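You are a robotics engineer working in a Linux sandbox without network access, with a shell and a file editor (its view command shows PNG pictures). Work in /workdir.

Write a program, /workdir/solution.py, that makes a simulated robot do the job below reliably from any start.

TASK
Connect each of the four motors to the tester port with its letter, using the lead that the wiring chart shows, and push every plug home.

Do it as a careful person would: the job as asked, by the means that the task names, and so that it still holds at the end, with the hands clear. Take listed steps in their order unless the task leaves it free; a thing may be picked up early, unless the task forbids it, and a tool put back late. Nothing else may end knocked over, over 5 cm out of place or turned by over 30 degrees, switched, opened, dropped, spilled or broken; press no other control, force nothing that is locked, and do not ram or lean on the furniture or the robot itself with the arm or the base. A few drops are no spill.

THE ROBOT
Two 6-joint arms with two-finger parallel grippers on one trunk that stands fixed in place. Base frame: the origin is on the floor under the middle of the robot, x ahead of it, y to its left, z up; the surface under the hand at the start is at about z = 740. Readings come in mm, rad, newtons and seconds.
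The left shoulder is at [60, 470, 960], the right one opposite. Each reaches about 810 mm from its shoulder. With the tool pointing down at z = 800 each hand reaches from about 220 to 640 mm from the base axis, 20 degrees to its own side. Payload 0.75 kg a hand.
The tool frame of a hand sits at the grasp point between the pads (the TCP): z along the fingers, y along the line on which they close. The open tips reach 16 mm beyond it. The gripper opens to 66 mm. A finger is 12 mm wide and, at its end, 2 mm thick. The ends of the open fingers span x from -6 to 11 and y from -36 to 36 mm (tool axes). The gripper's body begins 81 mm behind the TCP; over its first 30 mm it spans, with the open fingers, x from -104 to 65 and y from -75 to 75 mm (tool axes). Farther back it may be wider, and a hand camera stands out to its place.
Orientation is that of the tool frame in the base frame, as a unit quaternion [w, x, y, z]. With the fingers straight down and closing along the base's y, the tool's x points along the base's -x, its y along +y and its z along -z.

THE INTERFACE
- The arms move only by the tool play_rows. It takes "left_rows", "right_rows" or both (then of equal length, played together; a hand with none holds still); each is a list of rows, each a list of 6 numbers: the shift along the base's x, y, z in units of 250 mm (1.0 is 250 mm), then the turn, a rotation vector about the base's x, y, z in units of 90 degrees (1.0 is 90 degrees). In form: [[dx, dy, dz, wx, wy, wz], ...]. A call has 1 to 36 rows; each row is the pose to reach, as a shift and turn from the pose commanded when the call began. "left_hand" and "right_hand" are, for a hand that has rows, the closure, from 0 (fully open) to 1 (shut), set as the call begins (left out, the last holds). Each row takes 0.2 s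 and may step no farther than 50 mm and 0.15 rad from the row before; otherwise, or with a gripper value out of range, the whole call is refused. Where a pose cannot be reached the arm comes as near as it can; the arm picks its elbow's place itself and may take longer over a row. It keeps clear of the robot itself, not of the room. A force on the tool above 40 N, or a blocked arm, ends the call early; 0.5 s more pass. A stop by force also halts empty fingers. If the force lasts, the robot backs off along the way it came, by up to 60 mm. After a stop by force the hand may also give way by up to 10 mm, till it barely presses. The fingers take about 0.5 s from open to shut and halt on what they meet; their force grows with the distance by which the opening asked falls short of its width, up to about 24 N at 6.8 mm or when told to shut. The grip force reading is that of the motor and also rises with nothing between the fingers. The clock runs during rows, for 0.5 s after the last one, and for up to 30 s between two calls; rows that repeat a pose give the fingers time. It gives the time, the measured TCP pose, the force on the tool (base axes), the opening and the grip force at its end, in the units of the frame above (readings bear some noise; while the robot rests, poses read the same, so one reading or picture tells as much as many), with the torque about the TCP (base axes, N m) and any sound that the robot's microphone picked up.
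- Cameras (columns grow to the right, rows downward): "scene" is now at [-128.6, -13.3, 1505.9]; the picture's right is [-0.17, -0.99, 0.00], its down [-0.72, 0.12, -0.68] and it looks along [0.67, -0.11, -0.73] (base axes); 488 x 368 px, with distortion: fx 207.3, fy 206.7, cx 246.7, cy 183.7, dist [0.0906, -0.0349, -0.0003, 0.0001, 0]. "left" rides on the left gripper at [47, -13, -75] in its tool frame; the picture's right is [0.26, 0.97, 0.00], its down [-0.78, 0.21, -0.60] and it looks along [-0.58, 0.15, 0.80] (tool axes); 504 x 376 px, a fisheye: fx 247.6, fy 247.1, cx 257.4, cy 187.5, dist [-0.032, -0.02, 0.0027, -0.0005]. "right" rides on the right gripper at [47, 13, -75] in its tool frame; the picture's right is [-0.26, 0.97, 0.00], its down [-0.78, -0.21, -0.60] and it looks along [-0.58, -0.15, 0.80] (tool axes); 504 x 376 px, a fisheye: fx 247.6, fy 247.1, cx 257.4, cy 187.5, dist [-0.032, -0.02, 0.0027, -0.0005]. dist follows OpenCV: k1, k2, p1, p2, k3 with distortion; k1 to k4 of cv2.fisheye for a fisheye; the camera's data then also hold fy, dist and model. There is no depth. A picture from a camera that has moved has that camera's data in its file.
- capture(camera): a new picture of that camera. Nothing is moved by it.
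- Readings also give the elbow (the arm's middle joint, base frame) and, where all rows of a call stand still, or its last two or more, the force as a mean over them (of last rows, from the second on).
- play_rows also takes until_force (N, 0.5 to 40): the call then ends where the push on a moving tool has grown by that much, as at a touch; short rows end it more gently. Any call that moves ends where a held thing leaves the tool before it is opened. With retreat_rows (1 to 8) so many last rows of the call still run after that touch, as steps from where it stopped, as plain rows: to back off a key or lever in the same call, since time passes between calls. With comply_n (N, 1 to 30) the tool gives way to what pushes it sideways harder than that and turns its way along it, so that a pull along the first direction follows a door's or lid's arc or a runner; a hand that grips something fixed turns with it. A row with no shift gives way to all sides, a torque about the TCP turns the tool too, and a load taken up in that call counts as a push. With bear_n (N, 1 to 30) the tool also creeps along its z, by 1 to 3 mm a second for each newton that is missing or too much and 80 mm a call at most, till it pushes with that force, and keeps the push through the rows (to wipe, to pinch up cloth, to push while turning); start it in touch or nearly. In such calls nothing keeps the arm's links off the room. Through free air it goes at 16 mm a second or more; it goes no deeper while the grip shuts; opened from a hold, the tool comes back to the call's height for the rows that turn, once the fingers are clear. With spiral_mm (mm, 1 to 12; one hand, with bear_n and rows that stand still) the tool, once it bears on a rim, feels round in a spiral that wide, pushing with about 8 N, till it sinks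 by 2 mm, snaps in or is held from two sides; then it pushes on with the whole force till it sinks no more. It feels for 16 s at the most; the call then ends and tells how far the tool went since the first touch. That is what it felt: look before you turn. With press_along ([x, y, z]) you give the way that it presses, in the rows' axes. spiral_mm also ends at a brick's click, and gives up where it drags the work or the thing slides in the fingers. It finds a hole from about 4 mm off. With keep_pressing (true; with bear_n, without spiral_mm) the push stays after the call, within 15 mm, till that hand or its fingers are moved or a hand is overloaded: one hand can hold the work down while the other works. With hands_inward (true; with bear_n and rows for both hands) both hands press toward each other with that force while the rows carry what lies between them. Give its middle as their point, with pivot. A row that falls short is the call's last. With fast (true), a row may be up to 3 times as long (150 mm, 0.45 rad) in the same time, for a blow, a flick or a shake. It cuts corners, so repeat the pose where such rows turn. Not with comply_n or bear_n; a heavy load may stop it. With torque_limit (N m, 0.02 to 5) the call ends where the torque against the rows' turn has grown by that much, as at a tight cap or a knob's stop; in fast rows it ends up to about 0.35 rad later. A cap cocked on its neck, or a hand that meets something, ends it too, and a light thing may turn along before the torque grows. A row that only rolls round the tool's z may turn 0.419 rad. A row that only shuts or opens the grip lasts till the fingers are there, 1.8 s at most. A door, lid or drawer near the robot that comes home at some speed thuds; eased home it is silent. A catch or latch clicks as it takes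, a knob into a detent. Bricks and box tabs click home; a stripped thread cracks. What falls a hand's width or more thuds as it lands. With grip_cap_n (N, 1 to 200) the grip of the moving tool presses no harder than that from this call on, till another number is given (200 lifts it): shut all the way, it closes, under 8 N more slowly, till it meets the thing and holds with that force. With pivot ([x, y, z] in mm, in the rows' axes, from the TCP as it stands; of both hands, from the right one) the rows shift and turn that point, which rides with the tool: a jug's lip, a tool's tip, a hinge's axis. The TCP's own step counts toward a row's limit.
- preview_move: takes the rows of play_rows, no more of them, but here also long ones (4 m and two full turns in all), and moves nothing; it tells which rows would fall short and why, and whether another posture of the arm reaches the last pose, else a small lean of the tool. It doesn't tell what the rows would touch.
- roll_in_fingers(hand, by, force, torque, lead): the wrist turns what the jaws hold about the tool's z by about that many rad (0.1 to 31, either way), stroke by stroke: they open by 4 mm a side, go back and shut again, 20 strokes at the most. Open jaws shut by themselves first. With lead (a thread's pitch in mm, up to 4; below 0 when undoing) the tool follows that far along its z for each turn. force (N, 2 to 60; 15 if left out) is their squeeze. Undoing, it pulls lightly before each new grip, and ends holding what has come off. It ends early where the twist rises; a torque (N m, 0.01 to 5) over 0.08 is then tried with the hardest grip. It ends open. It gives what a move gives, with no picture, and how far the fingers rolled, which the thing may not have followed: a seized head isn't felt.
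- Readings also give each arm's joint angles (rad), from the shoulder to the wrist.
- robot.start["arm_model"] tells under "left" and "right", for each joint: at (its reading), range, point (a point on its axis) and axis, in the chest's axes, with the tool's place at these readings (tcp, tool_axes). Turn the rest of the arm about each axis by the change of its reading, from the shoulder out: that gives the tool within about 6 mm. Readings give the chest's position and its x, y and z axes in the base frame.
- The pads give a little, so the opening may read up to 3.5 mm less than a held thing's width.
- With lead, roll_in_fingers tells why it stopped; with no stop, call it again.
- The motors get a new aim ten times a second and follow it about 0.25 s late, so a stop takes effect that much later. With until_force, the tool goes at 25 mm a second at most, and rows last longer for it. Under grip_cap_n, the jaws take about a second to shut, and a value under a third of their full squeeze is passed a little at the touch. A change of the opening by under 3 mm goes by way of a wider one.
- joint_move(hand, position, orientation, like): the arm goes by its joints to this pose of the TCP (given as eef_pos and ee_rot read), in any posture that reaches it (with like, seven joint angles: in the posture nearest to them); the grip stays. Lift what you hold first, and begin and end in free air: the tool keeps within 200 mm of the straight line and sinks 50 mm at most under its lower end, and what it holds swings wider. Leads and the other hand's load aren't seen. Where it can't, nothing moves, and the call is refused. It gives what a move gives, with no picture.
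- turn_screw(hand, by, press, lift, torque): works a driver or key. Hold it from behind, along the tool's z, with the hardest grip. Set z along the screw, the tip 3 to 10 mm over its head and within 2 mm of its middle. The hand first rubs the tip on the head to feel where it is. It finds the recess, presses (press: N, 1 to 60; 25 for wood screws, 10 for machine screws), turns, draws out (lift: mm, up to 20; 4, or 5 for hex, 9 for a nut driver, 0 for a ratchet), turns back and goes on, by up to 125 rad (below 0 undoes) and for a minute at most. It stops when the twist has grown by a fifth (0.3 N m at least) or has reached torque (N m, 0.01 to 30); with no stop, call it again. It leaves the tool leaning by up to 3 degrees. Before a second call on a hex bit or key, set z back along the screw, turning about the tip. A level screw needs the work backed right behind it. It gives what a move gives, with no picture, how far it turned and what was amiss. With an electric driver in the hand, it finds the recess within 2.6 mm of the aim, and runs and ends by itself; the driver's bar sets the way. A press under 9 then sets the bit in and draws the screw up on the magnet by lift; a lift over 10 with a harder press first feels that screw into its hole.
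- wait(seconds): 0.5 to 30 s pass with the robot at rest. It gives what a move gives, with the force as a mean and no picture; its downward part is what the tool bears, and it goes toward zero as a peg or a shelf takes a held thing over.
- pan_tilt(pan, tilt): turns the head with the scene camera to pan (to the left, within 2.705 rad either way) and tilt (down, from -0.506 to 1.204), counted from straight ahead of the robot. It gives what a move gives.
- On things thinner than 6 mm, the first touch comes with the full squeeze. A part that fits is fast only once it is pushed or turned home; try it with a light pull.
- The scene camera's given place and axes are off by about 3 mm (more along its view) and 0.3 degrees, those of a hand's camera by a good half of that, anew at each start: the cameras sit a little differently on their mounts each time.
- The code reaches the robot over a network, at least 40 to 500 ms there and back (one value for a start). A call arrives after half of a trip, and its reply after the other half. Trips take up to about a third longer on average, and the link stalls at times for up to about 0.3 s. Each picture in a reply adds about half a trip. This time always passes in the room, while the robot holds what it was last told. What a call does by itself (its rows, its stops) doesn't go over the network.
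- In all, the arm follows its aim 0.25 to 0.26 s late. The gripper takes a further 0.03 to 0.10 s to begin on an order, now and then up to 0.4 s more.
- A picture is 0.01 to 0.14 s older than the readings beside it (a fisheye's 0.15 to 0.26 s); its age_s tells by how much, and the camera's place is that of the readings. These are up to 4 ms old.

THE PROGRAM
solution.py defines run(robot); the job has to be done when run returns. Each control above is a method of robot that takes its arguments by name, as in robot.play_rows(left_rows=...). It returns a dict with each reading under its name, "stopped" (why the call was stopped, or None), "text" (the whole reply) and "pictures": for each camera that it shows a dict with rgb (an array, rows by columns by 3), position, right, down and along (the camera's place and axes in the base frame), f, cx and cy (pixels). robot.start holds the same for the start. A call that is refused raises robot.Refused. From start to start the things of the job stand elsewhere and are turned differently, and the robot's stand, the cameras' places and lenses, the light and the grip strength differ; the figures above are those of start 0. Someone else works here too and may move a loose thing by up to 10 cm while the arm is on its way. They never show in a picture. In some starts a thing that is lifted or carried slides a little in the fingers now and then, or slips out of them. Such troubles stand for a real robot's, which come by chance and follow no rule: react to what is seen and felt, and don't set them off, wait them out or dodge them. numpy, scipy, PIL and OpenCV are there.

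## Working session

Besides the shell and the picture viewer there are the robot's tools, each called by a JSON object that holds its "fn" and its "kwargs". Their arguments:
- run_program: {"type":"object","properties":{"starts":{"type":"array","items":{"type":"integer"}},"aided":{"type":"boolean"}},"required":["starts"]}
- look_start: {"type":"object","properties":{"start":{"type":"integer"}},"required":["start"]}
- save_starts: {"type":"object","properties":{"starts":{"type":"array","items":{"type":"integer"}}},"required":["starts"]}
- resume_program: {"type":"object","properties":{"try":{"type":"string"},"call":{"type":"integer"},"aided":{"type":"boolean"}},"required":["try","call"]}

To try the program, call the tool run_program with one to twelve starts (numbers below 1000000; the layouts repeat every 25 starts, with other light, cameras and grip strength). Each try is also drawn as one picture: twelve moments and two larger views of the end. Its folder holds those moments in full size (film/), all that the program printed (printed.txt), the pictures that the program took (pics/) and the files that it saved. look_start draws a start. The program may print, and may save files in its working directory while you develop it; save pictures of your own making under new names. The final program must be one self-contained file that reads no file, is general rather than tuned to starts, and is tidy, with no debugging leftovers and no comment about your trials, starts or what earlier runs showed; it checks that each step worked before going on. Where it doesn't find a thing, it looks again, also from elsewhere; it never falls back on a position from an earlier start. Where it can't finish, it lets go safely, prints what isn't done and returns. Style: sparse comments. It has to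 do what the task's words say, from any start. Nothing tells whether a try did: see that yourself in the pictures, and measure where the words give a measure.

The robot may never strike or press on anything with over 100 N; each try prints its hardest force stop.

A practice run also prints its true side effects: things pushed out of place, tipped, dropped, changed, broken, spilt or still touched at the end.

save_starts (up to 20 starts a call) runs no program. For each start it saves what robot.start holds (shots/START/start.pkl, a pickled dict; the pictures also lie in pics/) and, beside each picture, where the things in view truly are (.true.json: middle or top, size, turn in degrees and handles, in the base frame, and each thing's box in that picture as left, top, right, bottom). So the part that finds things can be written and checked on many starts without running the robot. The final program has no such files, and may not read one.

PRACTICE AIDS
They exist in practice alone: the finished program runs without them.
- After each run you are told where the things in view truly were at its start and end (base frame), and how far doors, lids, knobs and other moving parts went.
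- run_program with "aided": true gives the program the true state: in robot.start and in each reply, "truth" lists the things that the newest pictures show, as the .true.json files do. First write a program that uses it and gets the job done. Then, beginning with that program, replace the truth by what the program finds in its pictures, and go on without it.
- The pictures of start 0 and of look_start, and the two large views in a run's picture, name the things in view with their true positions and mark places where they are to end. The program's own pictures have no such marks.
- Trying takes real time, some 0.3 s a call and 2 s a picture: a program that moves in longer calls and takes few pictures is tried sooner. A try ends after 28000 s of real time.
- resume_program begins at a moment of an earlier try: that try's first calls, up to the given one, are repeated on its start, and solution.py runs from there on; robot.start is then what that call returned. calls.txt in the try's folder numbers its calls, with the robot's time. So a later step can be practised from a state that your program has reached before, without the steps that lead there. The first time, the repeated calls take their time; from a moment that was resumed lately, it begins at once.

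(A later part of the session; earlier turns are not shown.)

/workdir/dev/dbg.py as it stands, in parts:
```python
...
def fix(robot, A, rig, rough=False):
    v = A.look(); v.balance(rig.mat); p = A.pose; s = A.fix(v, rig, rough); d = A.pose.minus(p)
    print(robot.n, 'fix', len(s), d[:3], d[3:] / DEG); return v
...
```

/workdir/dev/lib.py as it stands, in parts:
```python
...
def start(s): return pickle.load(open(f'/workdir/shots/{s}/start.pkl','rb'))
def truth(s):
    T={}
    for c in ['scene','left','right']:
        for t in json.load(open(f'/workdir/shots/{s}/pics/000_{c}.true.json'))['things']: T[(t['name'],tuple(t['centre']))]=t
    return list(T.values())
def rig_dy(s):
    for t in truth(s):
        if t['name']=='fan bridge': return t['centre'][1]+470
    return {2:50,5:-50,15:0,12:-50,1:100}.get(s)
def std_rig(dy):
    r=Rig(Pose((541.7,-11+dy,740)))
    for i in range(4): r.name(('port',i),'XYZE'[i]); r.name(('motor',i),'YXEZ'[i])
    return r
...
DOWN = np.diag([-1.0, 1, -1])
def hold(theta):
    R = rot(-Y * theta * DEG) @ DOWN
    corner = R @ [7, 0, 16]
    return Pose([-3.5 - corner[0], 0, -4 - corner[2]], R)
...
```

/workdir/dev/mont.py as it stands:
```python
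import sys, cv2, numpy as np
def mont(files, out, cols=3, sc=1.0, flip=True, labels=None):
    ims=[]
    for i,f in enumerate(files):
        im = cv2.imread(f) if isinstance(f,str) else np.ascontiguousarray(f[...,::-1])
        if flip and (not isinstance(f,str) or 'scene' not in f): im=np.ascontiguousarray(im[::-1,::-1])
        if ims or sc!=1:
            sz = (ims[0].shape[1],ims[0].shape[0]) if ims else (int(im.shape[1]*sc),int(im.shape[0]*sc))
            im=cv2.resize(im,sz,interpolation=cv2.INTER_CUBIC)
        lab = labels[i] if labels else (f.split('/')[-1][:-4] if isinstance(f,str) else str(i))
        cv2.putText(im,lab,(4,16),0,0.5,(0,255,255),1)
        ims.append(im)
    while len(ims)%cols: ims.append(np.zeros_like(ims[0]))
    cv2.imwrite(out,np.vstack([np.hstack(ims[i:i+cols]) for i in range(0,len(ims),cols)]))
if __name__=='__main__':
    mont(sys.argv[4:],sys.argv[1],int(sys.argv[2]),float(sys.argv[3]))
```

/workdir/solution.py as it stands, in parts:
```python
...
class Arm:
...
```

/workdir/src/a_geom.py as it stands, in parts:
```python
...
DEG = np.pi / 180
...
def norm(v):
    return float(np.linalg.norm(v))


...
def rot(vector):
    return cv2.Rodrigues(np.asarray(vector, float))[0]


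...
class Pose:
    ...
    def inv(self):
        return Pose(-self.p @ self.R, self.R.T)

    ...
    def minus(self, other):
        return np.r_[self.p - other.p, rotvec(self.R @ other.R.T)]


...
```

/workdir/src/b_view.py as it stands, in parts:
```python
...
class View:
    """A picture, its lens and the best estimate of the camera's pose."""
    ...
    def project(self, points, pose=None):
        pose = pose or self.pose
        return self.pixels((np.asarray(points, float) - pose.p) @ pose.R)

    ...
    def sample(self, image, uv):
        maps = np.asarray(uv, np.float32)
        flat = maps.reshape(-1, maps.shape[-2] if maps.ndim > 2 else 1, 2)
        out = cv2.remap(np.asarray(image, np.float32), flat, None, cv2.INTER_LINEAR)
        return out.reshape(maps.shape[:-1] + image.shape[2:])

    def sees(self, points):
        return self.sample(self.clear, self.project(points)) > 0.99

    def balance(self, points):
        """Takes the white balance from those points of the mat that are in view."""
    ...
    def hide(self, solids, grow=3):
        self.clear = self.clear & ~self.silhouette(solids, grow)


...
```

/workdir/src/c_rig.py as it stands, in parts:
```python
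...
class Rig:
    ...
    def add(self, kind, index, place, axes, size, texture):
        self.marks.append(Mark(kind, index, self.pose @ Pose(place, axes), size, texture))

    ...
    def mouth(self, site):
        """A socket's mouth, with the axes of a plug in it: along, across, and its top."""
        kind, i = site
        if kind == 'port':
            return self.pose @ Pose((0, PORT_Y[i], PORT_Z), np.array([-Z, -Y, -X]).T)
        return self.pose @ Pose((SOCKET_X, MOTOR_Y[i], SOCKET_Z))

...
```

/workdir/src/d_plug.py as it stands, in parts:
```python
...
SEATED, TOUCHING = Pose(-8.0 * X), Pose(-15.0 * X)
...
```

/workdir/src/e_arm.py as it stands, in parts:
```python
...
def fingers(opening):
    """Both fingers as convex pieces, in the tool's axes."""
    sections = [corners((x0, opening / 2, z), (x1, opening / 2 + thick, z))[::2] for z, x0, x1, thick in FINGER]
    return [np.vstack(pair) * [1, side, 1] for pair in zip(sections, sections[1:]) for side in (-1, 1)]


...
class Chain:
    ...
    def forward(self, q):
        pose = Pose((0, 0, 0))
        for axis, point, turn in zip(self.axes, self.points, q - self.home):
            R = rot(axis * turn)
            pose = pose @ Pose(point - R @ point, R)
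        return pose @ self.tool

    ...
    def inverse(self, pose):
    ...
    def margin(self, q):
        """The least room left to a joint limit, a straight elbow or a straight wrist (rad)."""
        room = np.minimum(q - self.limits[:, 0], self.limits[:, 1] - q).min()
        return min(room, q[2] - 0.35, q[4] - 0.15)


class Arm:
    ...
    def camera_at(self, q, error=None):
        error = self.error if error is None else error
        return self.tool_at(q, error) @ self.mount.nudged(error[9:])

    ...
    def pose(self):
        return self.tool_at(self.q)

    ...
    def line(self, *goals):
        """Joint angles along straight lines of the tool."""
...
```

View /workdir/v/m.png

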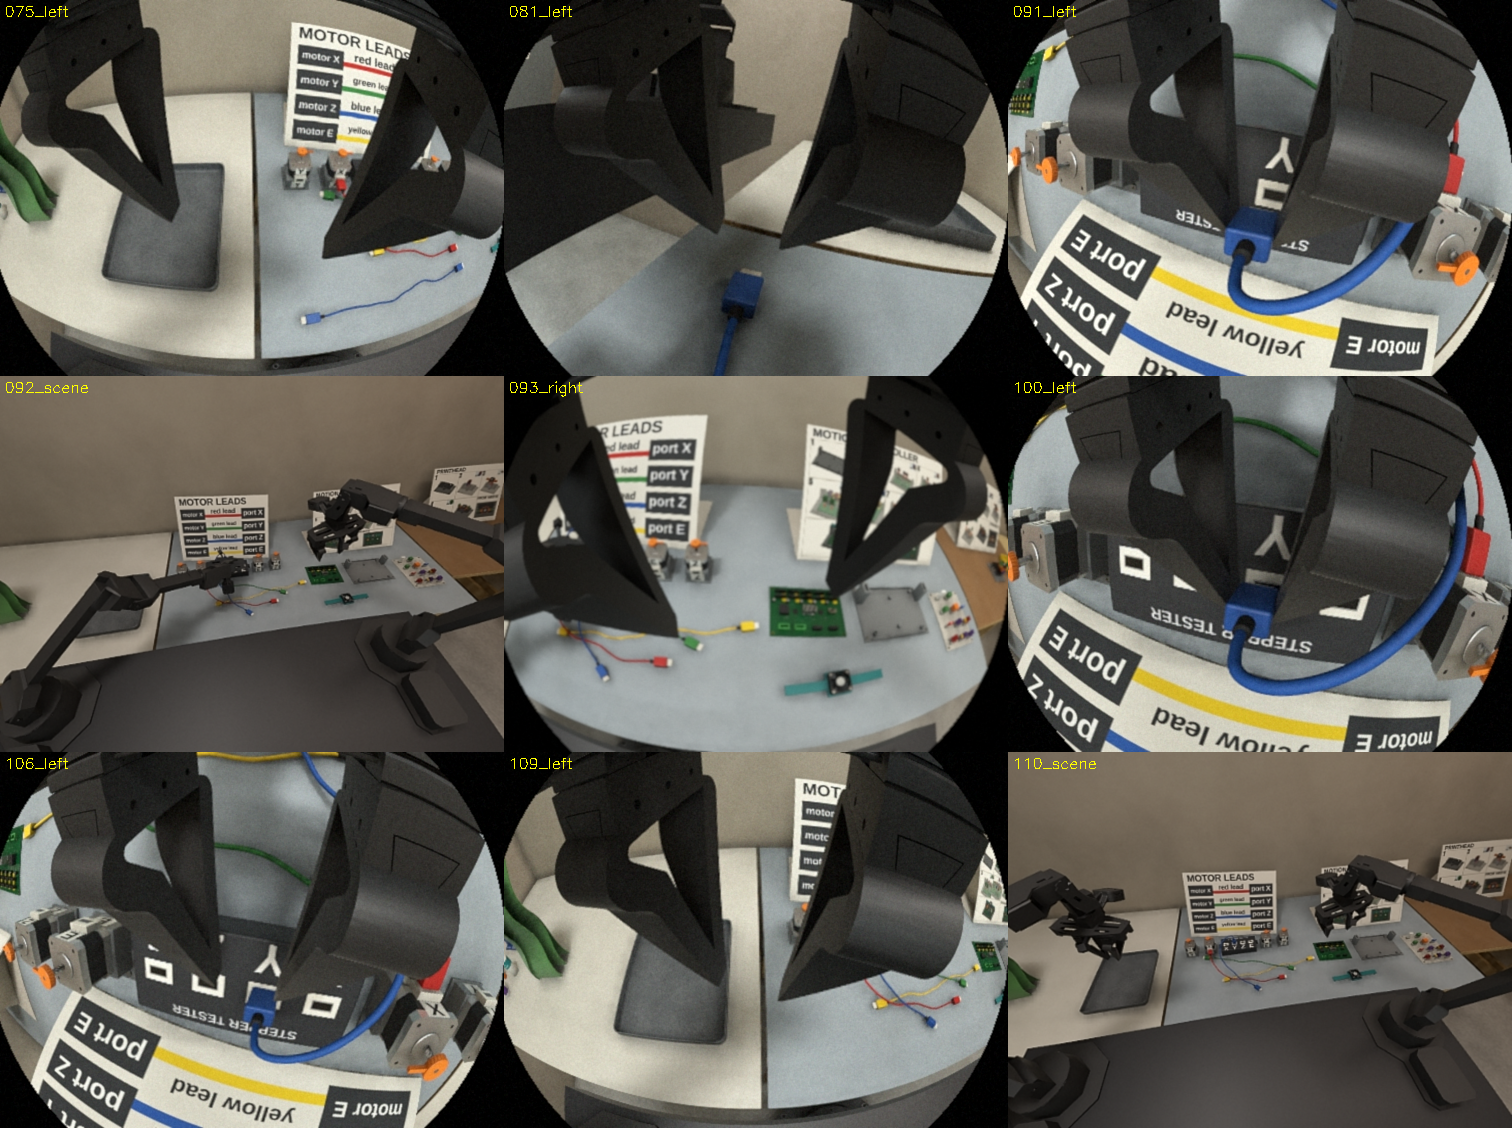

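```bash
cd /workdir && cat > dev/t11.py <<'EOF'
exec(open('/workdir/dev/lib.py').read())
S=start(0)
class Rb: start=S
L=Arm(Rb,'left')
v=View(S['pictures']['left']); v.hide([L.read(p) for p in fingers(66)],4)
pts=np.array([(x,y,746) for x in range(200,530,15) for y in range(-120,380,15)],float)
w=np.where(pts[:,1]<-40,0.5,1)
def cover(g):
    v.pose=g@L.mount
    d=pts-v.pose.p; r=np.linalg.norm(d,axis=1)
    s=v.sees(pts)&((d@v.pose.R[:,2])>0)
    res=np.sqrt(np.abs(d[:,2])/r)/r*247   # px per mm
    return (s*w*np.minimum(res/0.55,1)).sum()/w.sum(), s.mean()
def T(a): return Pose(a[:3], rot(Z*a[3]*DEG)@rot(-Y*a[4]*DEG)@rot(X*a[5]*DEG)@DOWN)
rng=np.random.default_rng(0)
for ymin in (150,220,280):
  for roll in (0,1):
    best=(0,None)
    for it in range(6000):
        if it<2500 or best[1] is None: a=np.array([rng.uniform(150,450),rng.uniform(ymin,400),rng.uniform(980,1250),rng.uniform(-120,60),rng.uniform(-30,50),roll*rng.uniform(-40,40)])
        else: a=best[1]+rng.normal(size=6)*[10,10,10,4,3,3*roll]
        if a[1]<ymin: continue
        g=T(a); q=L.chain.inverse(g)
        if L.chain.margin(q)<0.2 or norm(L.chain.forward(q).minus(g)[:3])>2: continue
        c=cover(g)
        if c[0]>best[0]: best=(c[0],a,c[1],q)
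    print(ymin,best)
EOF
python3 dev/t11.py; python3 - <<'EOF'
exec(open('/workdir/dev/lib.py').read())
S=start(0)
class Rb: start=S
L=Arm(Rb,'left'); print(L.chain.limits.T, L.chain.points, L.chain.wrist)
for y in (-60,-40,-20,0,20,60,150):
    r=Rig(Pose((541.7,y-19,740)))
    for th in (33,36,42):
        g=r.mouth(('port',1))@SEATED@hold(th); q=L.chain.inverse(g); print(y,th,q,round(L.chain.margin(q),2),round(norm(L.chain.forward(q).p-g.p),1))
for y in (-60,-40,-20,0,20,60,150,300):
    r=Rig(Pose((541.7,y-128,740)))
    for th in (20,35,42):
        g=r.mouth(('motor',1))@SEATED@hold(th); q=L.chain.inverse(g); print('m',y,th,q,round(L.chain.margin(q),2),round(norm(L.chain.forward(q).p-g.p),1))
for s in range(20):
    S=start(s); print(s,S['chest position'],np.array(S['chest axes'])[0],S['head pan, tilt'] if 'head pan, tilt' in S else None, S['left_eef_pos'],S['right_eef_pos'])
print(S.keys())
EOF
```

```text
150 (np.float64(0.9133258753769306), array([ 328.3 ,  159.86, 1047.08,  -95.32,  -20.95,    0.  ]), np.float64(0.9478609625668449), array([ 0.97,  0.37,  1.16, -0.24,  1.9 , -0.74]))
150 (np.float64(0.9120392989440583), array([ 324.72,  162.9 , 1047.2 ,  -96.66,  -19.91,   -2.73]), np.float64(0.946524064171123), array([ 0.95,  0.36,  1.16, -0.21,  1.91, -0.76]))
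220 (np.float64(0.8942066436049032), array([ 331.5 ,  221.05, 1037.32,  -96.63,  -12.13,    0.  ]), np.float64(0.9478609625668449), array([ 0.83,  0.12,  1.51, -0.16,  1.65, -0.86]))
220 (np.float64(0.8987284619869294), array([ 378.34,  221.47, 1025.19,  -90.96,  -11.97,  -16.29]), np.float64(0.9478609625668449), array([ 0.66,  0.4 ,  1.17,  0.01,  1.92, -0.9 ]))
280 (np.float64(0.859172271259256), array([ 312.83,  280.68, 1015.14,  -92.08,   -3.32,    0.  ]), np.float64(0.9478609625668449), array([ 0.67, -0.11,  1.85, -0.05,  1.44, -0.93]))
280 (np.float64(0.8632985746205094), array([ 357.29,  280.02, 1049.96,  -97.07,  -29.49,  -10.31]), np.float64(0.9438502673796791), array([ 0.74,  0.25,  1.37, -0.32,  1.96, -0.97]))
[[-3.05 -1.82  0.03 -3.05 -1.83 -3.05]
 [ 3.05  1.22  3.11  3.05  2.2   3.05]] [[  60.1  470.   912. ]
 [  60.1  470.   960.1]
 [ 154.7  346.3 1223.3]
 [ 276.1  187.9 1210.4]
 [ 336.7  108.6 1203.9]
 [ 335.7  110.1 1099.1]] [  -0.06   -0.01 -199.73]
-60 33 [ 1.05  1.48  0.2  -0.97  1.08 -1.78] -0.25 6.7
-60 36 [ 1.05  1.46  0.2  -0.9   1.1  -1.83] -0.24 8.8
-60 42 [ 1.03  1.43  0.2  -0.78  1.14 -1.91] -0.21 14.5
-40 33 [ 1.04  1.29  0.57 -1.07  0.97 -1.6 ] -0.07 0.1
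-40 36 [ 1.03  1.3   0.53 -0.98  0.99 -1.68] -0.08 0.1
-40 42 [ 1.01  1.34  0.38 -0.81  1.06 -1.85] -0.12 0.1
-20 33 [ 1.02  1.18  0.8  -1.15  0.9  -1.47] 0.04 0.1
-20 36 [ 1.01  1.18  0.78 -1.06  0.9  -1.55] 0.04 0.1
-20 42 [ 0.99  1.18  0.7  -0.88  0.93 -1.72] 0.04 0.1
0 33 [ 1.    1.1   0.97 -1.22  0.85 -1.38] 0.12 0.1
0 36 [ 0.99  1.1   0.95 -1.13  0.85 -1.46] 0.12 0.1
0 42 [ 0.97  1.09  0.89 -0.94  0.86 -1.64] 0.13 0.1
20 33 [ 0.98  1.04  1.1  -1.28  0.81 -1.29] 0.18 0.1
20 36 [ 0.97  1.03  1.08 -1.19  0.8  -1.38] 0.19 0.1
20 42 [ 0.95  1.02  1.03 -1.    0.8  -1.57] 0.2 0.1
60 33 [ 0.94  0.94  1.32 -1.42  0.75 -1.14] 0.28 0.1
60 36 [ 0.93  0.93  1.31 -1.32  0.73 -1.23] 0.29 0.1
60 42 [ 0.91  0.91  1.26 -1.11  0.71 -1.44] 0.31 0.1
150 33 [ 0.82  0.77  1.69 -1.75  0.67 -0.82] 0.45 0.1
150 36 [ 0.81  0.76  1.68 -1.65  0.63 -0.92] 0.46 0.1
150 42 [ 0.78  0.74  1.64 -1.42  0.56 -1.16] 0.41 0.1
m -60 20 [ 0.95  1.35  0.2  -0.29  1.4   0.97] -0.15 44.1
m -60 35 [ 1.02  1.38  0.2  -0.54  1.26  1.11] -0.16 15.8
m -60 42 [ 1.05  1.41  0.2  -0.67  1.2   1.19] -0.19 5.4
m -40 20 [ 0.94  1.34  0.2  -0.28  1.4   0.96] -0.15 27.9
m -40 35 [ 1.    1.32  0.32 -0.55  1.2   1.13] -0.1 0.0
m -40 42 [ 1.03  1.21  0.59 -0.73  1.04  1.32] 0.01 0.1
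m -20 20 [ 0.92  1.34  0.2  -0.28  1.39  0.94] -0.15 11.9
m -20 35 [ 0.99  1.14  0.68 -0.59  1.03  1.22] 0.08 0.0
m -20 42 [ 1.02  1.1   0.82 -0.78  0.94  1.4 ] 0.12 0.1
m 0 20 [ 0.9   1.23  0.42 -0.28  1.28  0.95] -0.01 0.0
m 0 35 [ 0.97  1.05  0.87 -0.62  0.94  1.27] 0.17 0.0
m 0 42 [ 1.    1.03  0.98 -0.82  0.87  1.46] 0.2 0.1
m 20 20 [ 0.88  1.09  0.7  -0.29  1.14  0.97] 0.13 0.0
m 20 35 [ 0.95  0.98  1.02 -0.65  0.87  1.31] 0.25 0.0
m 20 42 [ 0.98  0.96  1.11 -0.87  0.82  1.51] 0.26 0.1
m 60 20 [ 0.83  0.94  1.01 -0.31  0.98  0.97] 0.28 0.0
m 60 35 [ 0.9   0.86  1.25 -0.72  0.75  1.37] 0.36 0.1
m 60 42 [ 0.93  0.85  1.33 -0.96  0.72  1.61] 0.37 0.1
m 150 20 [ 0.71  0.73  1.43 -0.33  0.74  0.92] 0.5 0.0
m 150 35 [ 0.78  0.68  1.63 -0.88  0.55  1.48] 0.4 0.1
m 150 42 [ 0.81  0.68  1.7  -1.22  0.54  1.83] 0.39 0.1
m 300 20 [ 0.42  0.52  1.84 -0.31  0.48  0.67] 0.33 0.0
m 300 35 [ 0.48  0.48  2.04 -1.33  0.28  1.72] 0.13 0.1
m 300 42 [ 0.51  0.49  2.11 -1.92  0.36  2.34] 0.21 0.1
0 [0.1, -0.0, 960.1] [1. 0. 0.] [-0.168, 0.824] [334.7, 111.6, 1004.4] [320.0, -147.6, 1010.3]
1 [0.1, -0.1, 960.1] [1. 0. 0.] [0.307, 0.731] [361.7, 301.7, 1029.7] [286.2, -34.0, 1041.0]
2 [-0.0, 0.1, 960.0] [1. 0. 0.] [0.206, 0.937] [265.8, 113.7, 1081.8] [279.7, -72.0, 1081.5]
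3 [0.1, 0.1, 960.0] [1. 0. 0.] [-0.258, 0.963] [334.5, 113.9, 1030.1] [321.1, -146.8, 1022.7]
4 [-0.0, -0.1, 960.2] [1. 0. 0.] [0.017, 0.963] [324.0, 139.2, 1007.9] [318.9, -151.0, 1059.1]
5 [-0.1, 0.0, 960.0] [1. 0. 0.] [0.19, 1.037] [318.4, 152.6, 1063.4] [332.3, -117.7, 1041.9]
6 [-0.0, 0.2, 960.0] [1. 0. 0.] [-0.035, 0.798] [324.0, 140.1, 1001.0] [364.7, -202.8, 1036.1]
7 [0.0, 0.0, 959.9] [1. 0. 0.] [-0.154, 0.878] [282.8, 58.8, 1088.4] [357.2, -215.8, 1011.2]
8 [0.1, 0.1, 960.1] [1. 0. 0.] [0.14, 0.853] [349.1, 229.4, 1038.7] [328.6, -128.1, 1027.0]
9 [-0.2, 0.1, 960.0] [1. 0. 0.] [-0.127, 0.757] [344.9, 69.2, 960.8] [385.4, -327.1, 1056.8]
10 [-0.2, -0.1, 960.0] [1. 0. 0.] [-0.098, 1.04] [332.9, 117.1, 996.2] [323.8, -139.6, 1041.7]
11 [0.1, -0.1, 959.8] [1. 0. 0.] [0.262, 0.778] [472.8, 348.5, 998.9] [347.8, -55.2, 960.3]
12 [-0.0, 0.0, 960.2] [1. 0. 0.] [-0.101, 0.761] [347.3, 54.5, 1013.3] [317.5, -155.1, 1049.3]
13 [-0.1, -0.2, 960.1] [1. 0. 0.] [-0.4, 0.859] [351.7, 13.6, 1000.8] [410.1, -311.3, 1005.3]
14 [0.0, 0.0, 959.9] [1. 0. 0.] [0.009, 0.717] [344.2, 73.1, 996.1] [373.0, -265.0, 985.9]
15 [-0.1, -0.0, 960.1] [1. 0. 0.] [-0.082, 0.827] [271.3, 98.8, 1079.0] [269.2, -103.8, 1079.3]
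16 [0.1, 0.2, 959.9] [1. 0. 0.] [0.37, 1.082] [324.3, 139.9, 1005.5] [339.5, -94.4, 995.4]
17 [-0.0, 0.1, 960.0] [1. 0. 0.] [-0.337, 1.127] [266.6, 112.4, 1083.4] [314.2, -161.3, 1066.0]
18 [-0.1, 0.2, 960.2] [1. 0. 0.] [-0.03, 0.777] [348.1, 230.9, 1082.4] [340.7, -91.7, 1016.4]
19 [0.1, -0.0, 959.9] [1. 0. 0.] [-0.162, 0.85] [321.4, 146.0, 1035.9] [376.1, -180.2, 1009.0]
dict_keys(['stopped', 'text', 'time_s', 'left_eef_pos', 'left_ee_rot', 'left_contact_force', 'left_moment', 'left_opening', 'left_grasp_force', 'left_joint angles', 'left_elbow', 'right_eef_pos', 'right_ee_rot', 'right_contact_force', 'right_moment', 'right_opening', 'right_grasp_force', 'right_joint angles', 'right_elbow', 'chest position', 'chest axes', 'head pan, tilt', 'pictures', 'arm_model'])
```

```bash
cd /workdir && python3 dev/mont.py v/m.png 4 0.9 shots/{1,2,3,4,5,6}/pics/000_left.png shots/{1,2}/pics/000_right.png runs/01[01]_start0/pics/0{04,05,06,07,08}_left.png 2>&1 | tail -1; ls runs/003_start0/pics runs/004_start0/pics runs/005_start0/pics runs/010_start0/pics| grep png | tr '\n' ' '; python3 - <<'EOF'
exec(open('/workdir/dev/lib.py').read())
for s in range(20):
    print(s,rig_dy(s),[(t['centre'],t['size'],t['yaw']) for t in truth(s) if t['name']=='wiring chart'])
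EOF
```

```text
TypeError: 'NoneType' object is not subscriptable
000_left.png 000_right.png 000_scene.png 003_left.png 005_left.png 008_left.png 010_left.png 012_left.png 014_left.png 017_left.png 019_left.png 021_left.png 024_left.png 026_left.png 029_left.png 030_scene.png 000_left.png 000_right.png 000_scene.png 005_scene.png 007_left.png 009_left.png 012_left.png 014_left.png 016_left.png 019_left.png 021_left.png 023_left.png 036_right.png 039_right.png 046_right.png 048_right.png 050_right.png 053_right.png 055_right.png 057_right.png 060_right.png 062_right.png 000_left.png 000_right.png 000_scene.png 000_left.png 000_right.png 000_scene.png 006_left.png 015_left.png 018_left.png 027_left.png 032_left.png 035_left.png 037_left.png 040_left.png 049_left.png 050_scene.png 0 0.0 [([720.0, -5.0, 873.0], [420.0, 193.0, 265.0], -96.0)]
1 100.0 []
2 50 []
3 0.0 []
4 0.0 []
5 -50 [([713.0, -140.0, 873.0], [420.0, 193.0, 265.0], -96.0)]
6 0.0 [([719.0, -26.0, 873.0], [420.0, 193.0, 265.0], -81.0)]
7 -50.0 [([721.0, -60.0, 873.0], [420.0, 193.0, 265.0], -74.0)]
8 50.0 [([701.0, -59.0, 873.0], [420.0, 193.0, 265.0], -87.0)]
9 -100.0 []
10 0.0 []
11 100.0 [([703.0, 81.0, 873.0], [420.0, 193.0, 265.0], -95.0)]
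12 -50 []
13 -100.0 [([707.0, -98.0, 873.0], [420.0, 193.0, 265.0], -87.0)]
14 -50.0 [([703.0, -30.0, 873.0], [420.0, 193.0, 265.0], -94.0)]
15 0 []
16 50.0 [([709.0, 56.0, 873.0], [420.0, 193.0, 265.0], -85.0)]
17 0.0 []
18 50.0 []
19 0.0 [([713.0, 12.0, 873.0], [420.0, 193.0, 265.0], -82.0)]
```

```bash
cd /workdir && python3 dev/mont.py v/m.png 4 0.9 shots/{0,1,2,3,7,8}/pics/000_left.png shots/{0,7}/pics/000_right.png runs/003_start0/pics/0{03,05,08,10}_left.png
```

```text
(no output)
```

View /workdir/v/m.png

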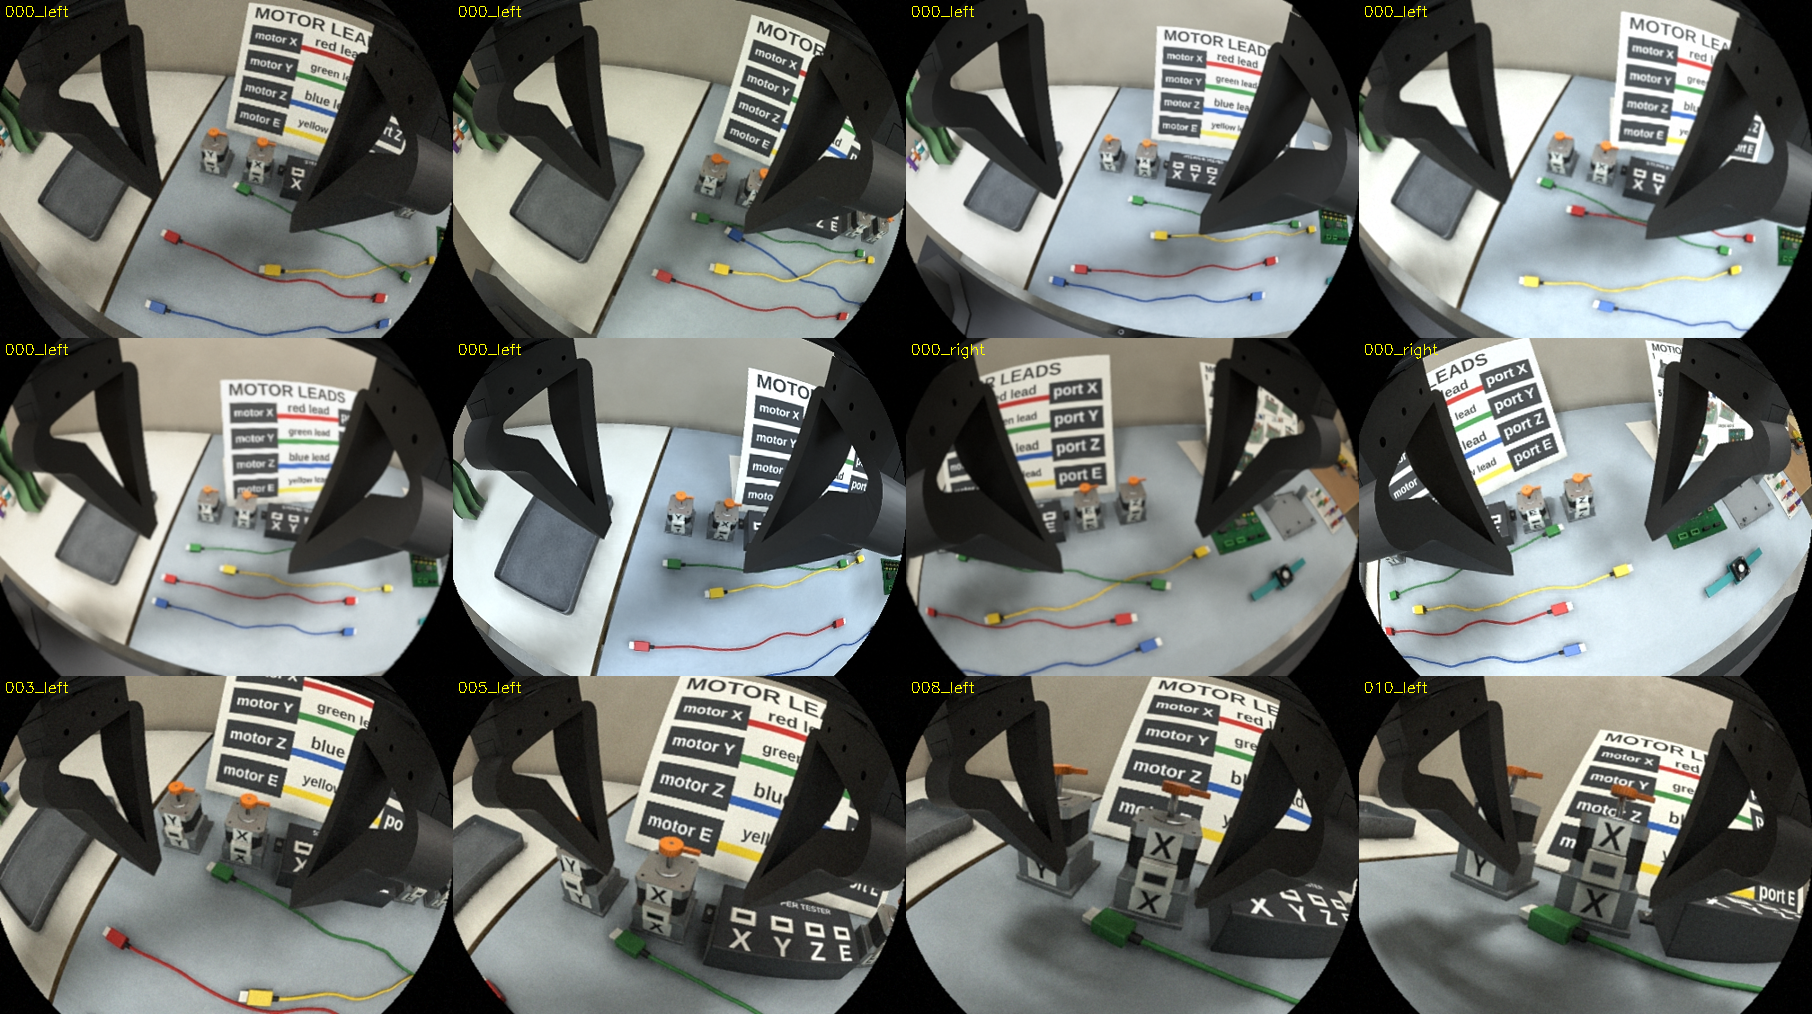

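```bash
cd /workdir && cat > dev/t12.py <<'EOF'
exec(open('/workdir/dev/lib.py').read())
import re
def pic(f):
    d=json.load(open(f[:-4]+'.json')); d['rgb']=cv2.imread(f)[...,::-1]; return d
S=start(0); rig=std_rig(0)
class Rb: start=S
views=[]
for side,files in (('left',['runs/003_start0/pics/0%02d_left.png'%i for i in (5,3,8,10,0)]),):
    A=Arm(Rb,side)
    for f in files:
        v=View(pic(f)); A.read=v.read@A.mount.inv(); A.q=A.chain.inverse(A.read); v.pose=A.camera_at(A.q); v.hide([A.pose(p) for p in fingers(66)])
        s=A.fix(v,rig,True); v.balance(rig.mat); print(f,len(s)); views.append(v)
ims=[]
for lean in (35,):
  for v in views:
    F=Pose((720,-5,873),rot(Z*-6*DEG)@rot(Y*lean*DEG)@Rig.UPRIGHT)
    u,w=np.meshgrid(np.arange(-240,120),np.arange(180,-180,-1))
    im=v.sample(v.rgb,v.project(F(np.dstack([u,w,0*u]))))
    ims.append(np.uint8(im)[...,::-1])
im=np.ascontiguousarray(np.hstack(ims))
for y in range(0,360,20): cv2.line(im,(0,y),(im.shape[1],y),(255,0,255),1) if y%60==0 else None
cv2.imwrite('v/m.png',im)
EOF
python3 dev/t12.py
```

```text
runs/003_start0/pics/005_left.png 14
runs/003_start0/pics/003_left.png 7
runs/003_start0/pics/008_left.png 6
runs/003_start0/pics/010_left.png 4
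runs/003_start0/pics/000_left.png 8
```

View /workdir/v/m.png

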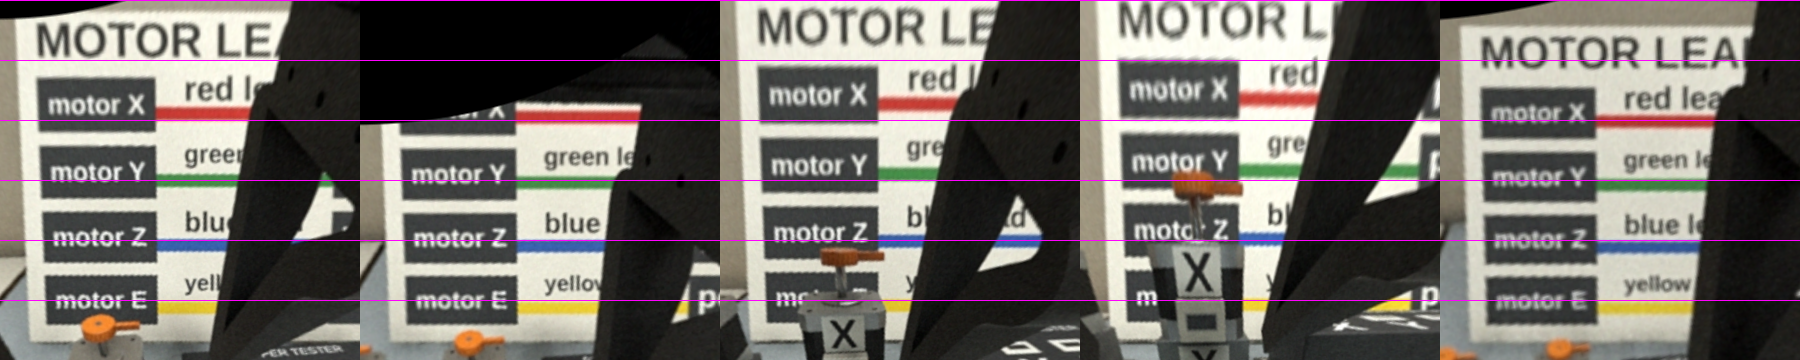

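```bash
cd /workdir && python3 - <<'EOF'
import pickle
L=pickle.load(open('runs/014_start0/log.pkl','rb'))
for n,k,r in L:
    if 'spiral_mm' in k:
        print({a:b for a,b in r.items() if a not in('pictures','truth')})
import glob
seen=set()
for f in glob.glob('runs/*/log.pkl'):
    try: L=pickle.load(open(f,'rb'))
    except Exception as e: print(f,e); continue
    for e in L:
        if len(e)!=3: continue
        n,k,r=e
        if not isinstance(r,dict): continue
        if n=='preview_move' and 'pv' not in seen: print({a:b for a,b in r.items() if a not in('pictures','truth')}); 
        for l in r.get('text','').split('\n'):
            if l and not l.startswith(('time_s','left_','right_','chest','head pan','left joints','right joints')):
                import re
                key=re.sub(r'[-\d.]+','#',l)[:90]
                if key not in seen: seen.add(key); print(n,'|',l[:300])
EOF
```

```text
{'stopped': 'stopped in row 3 (left hand): it sank and bears again, or is held from two sides; the commanded pose is now the measured one', 'text': "time_s: 119.4\nleft_eef_pos: [526.3, 11.5, 786.8]\nleft_ee_rot: [-0.019, 0.885, -0.03, 0.465]\nleft_contact_force: [-3.9, 4.7, 4.9]\nleft_mean force: [-0.96, 2.56, 9.94]\nleft_moment: [-0.13, -0.01, -0.12]\nleft_opening: 16.0\nleft_grasp_force: 24.1\nleft_joint angles: [0.99, 1.068, 0.0, 1.037, -1.21, 0.833, -1.436]\nleft_elbow: [220.1, 226.0, 1053.0]\nright_eef_pos: [271.3, -298.4, 1072.5]\nright_ee_rot: [-0.002, -0.131, 0.991, -0.001]\nright_contact_force: [0.2, 0.2, -0.4]\nright_mean force: [-0.31, -0.39, -0.11]\nright_moment: [0.0, 0.05, 0.01]\nright_opening: 65.9\nright_grasp_force: 0.1\nright_joint angles: [0.682, -0.284, 0.0, 1.831, 0.0, 1.599, 0.421]\nright_elbow: [39.0, -487.0, 1265.1]\nleft joints allow a turn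 about the tool's z of: [1.571, -4.363]\nthe left tool went since the first touch: [-1.2, 3.0, -8.5]\nchest position: [0.0, -0.0, 960.1]\nchest axes: [[1.0, 0.0, 0.0002], [0.0, 1.0, -0.0001], [-0.0002, 0.0001, 1.0]]\nhead pan, tilt: [-0.168, 0.824]\nheard: snap\nstops so far: 1, the hardest at 43 N\nstopped in row 3 (left hand): it sank and bears again, or is held from two sides; the commanded pose is now the measured one", 'time_s': 119.4, 'left_eef_pos': [526.3, 11.5, 786.8], 'left_ee_rot': [-0.019, 0.885, -0.03, 0.465], 'left_contact_force': [-3.9, 4.7, 4.9], 'left_mean force': [-0.96, 2.56, 9.94], 'left_moment': [-0.13, -0.01, -0.12], 'left_opening': 16.0, 'left_grasp_force': 24.1, 'left_joint angles': [0.99, 1.068, 0.0, 1.037, -1.21, 0.833, -1.436], 'left_elbow': [220.1, 226.0, 1053.0], 'right_eef_pos': [271.3, -298.4, 1072.5], 'right_ee_rot': [-0.002, -0.131, 0.991, -0.001], 'right_contact_force': [0.2, 0.2, -0.4], 'right_mean force': [-0.31, -0.39, -0.11], 'right_moment': [0.0, 0.05, 0.01], 'right_opening': 65.9, 'right_grasp_force': 0.1, 'right_joint angles': [0.682, -0.284, 0.0, 1.831, 0.0, 1.599, 0.421], 'right_elbow': [39.0, -487.0, 1265.1], "left joints allow a turn about the tool's z of": [1.571, -4.363], 'the left tool went since the first touch': [-1.2, 3.0, -8.5], 'chest position': [0.0, -0.0, 960.1], 'chest axes': [[1.0, 0.0, 0.0002], [0.0, 1.0, -0.0001], [-0.0002, 0.0001, 1.0]], 'head pan, tilt': [-0.168, 0.824], 'heard': 'snap', 'stops so far': '1, the hardest at 43 N', 'stopped in row 3 (left hand)': 'it sank and bears again, or is held from two sides; the commanded pose is now the measured one'}
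play_rows | right hand out of reach, approached as far as the arm can: row 10 (row 10: the arm would meet the robot's body; short by 5.0 mm and 0.105 rad)
capture | taken
play_rows | stopped in row 6 (left hand): the force on the tool changed by as much as was asked; the commanded pose now lies on the row's line, as far along as the tool got
{'stopped': None, 'text': 'left hand would fall short: row 2 (row 2: the arm is stretched; short by 618.0 mm and 0.0 rad; no clear posture reaches the last pose from here)', 'left hand would fall short': 'row 2 (row 2: the arm is stretched; short by 618.0 mm and 0.0 rad; no clear posture reaches the last pose from here)'}
preview_move | left hand would fall short: row 2 (row 2: the arm is stretched; short by 618.0 mm and 0.0 rad; no clear posture reaches the last pose from here)
play_rows | stops so far: 1, the hardest at 43 N
play_rows | the left tool went since the first touch: [-1.2, 3.0, -8.5]
play_rows | heard: snap
play_rows | stopped in row 3 (left hand): it sank and bears again, or is held from two sides; the commanded pose is now the measured one
{'stopped': None, 'text': 'left hand would fall short: row 2 (row 2: the arm is stretched; short by 605.0 mm and 0.0 rad; no clear posture reaches the last pose from here)', 'left hand would fall short': 'row 2 (row 2: the arm is stretched; short by 605.0 mm and 0.0 rad; no clear posture reaches the last pose from here)'}
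play_rows | stopped in row 5 (left hand): the force on the tool passed its limit at 43 N (the readings are from after the stop); the commanded pose is now the measured one
```

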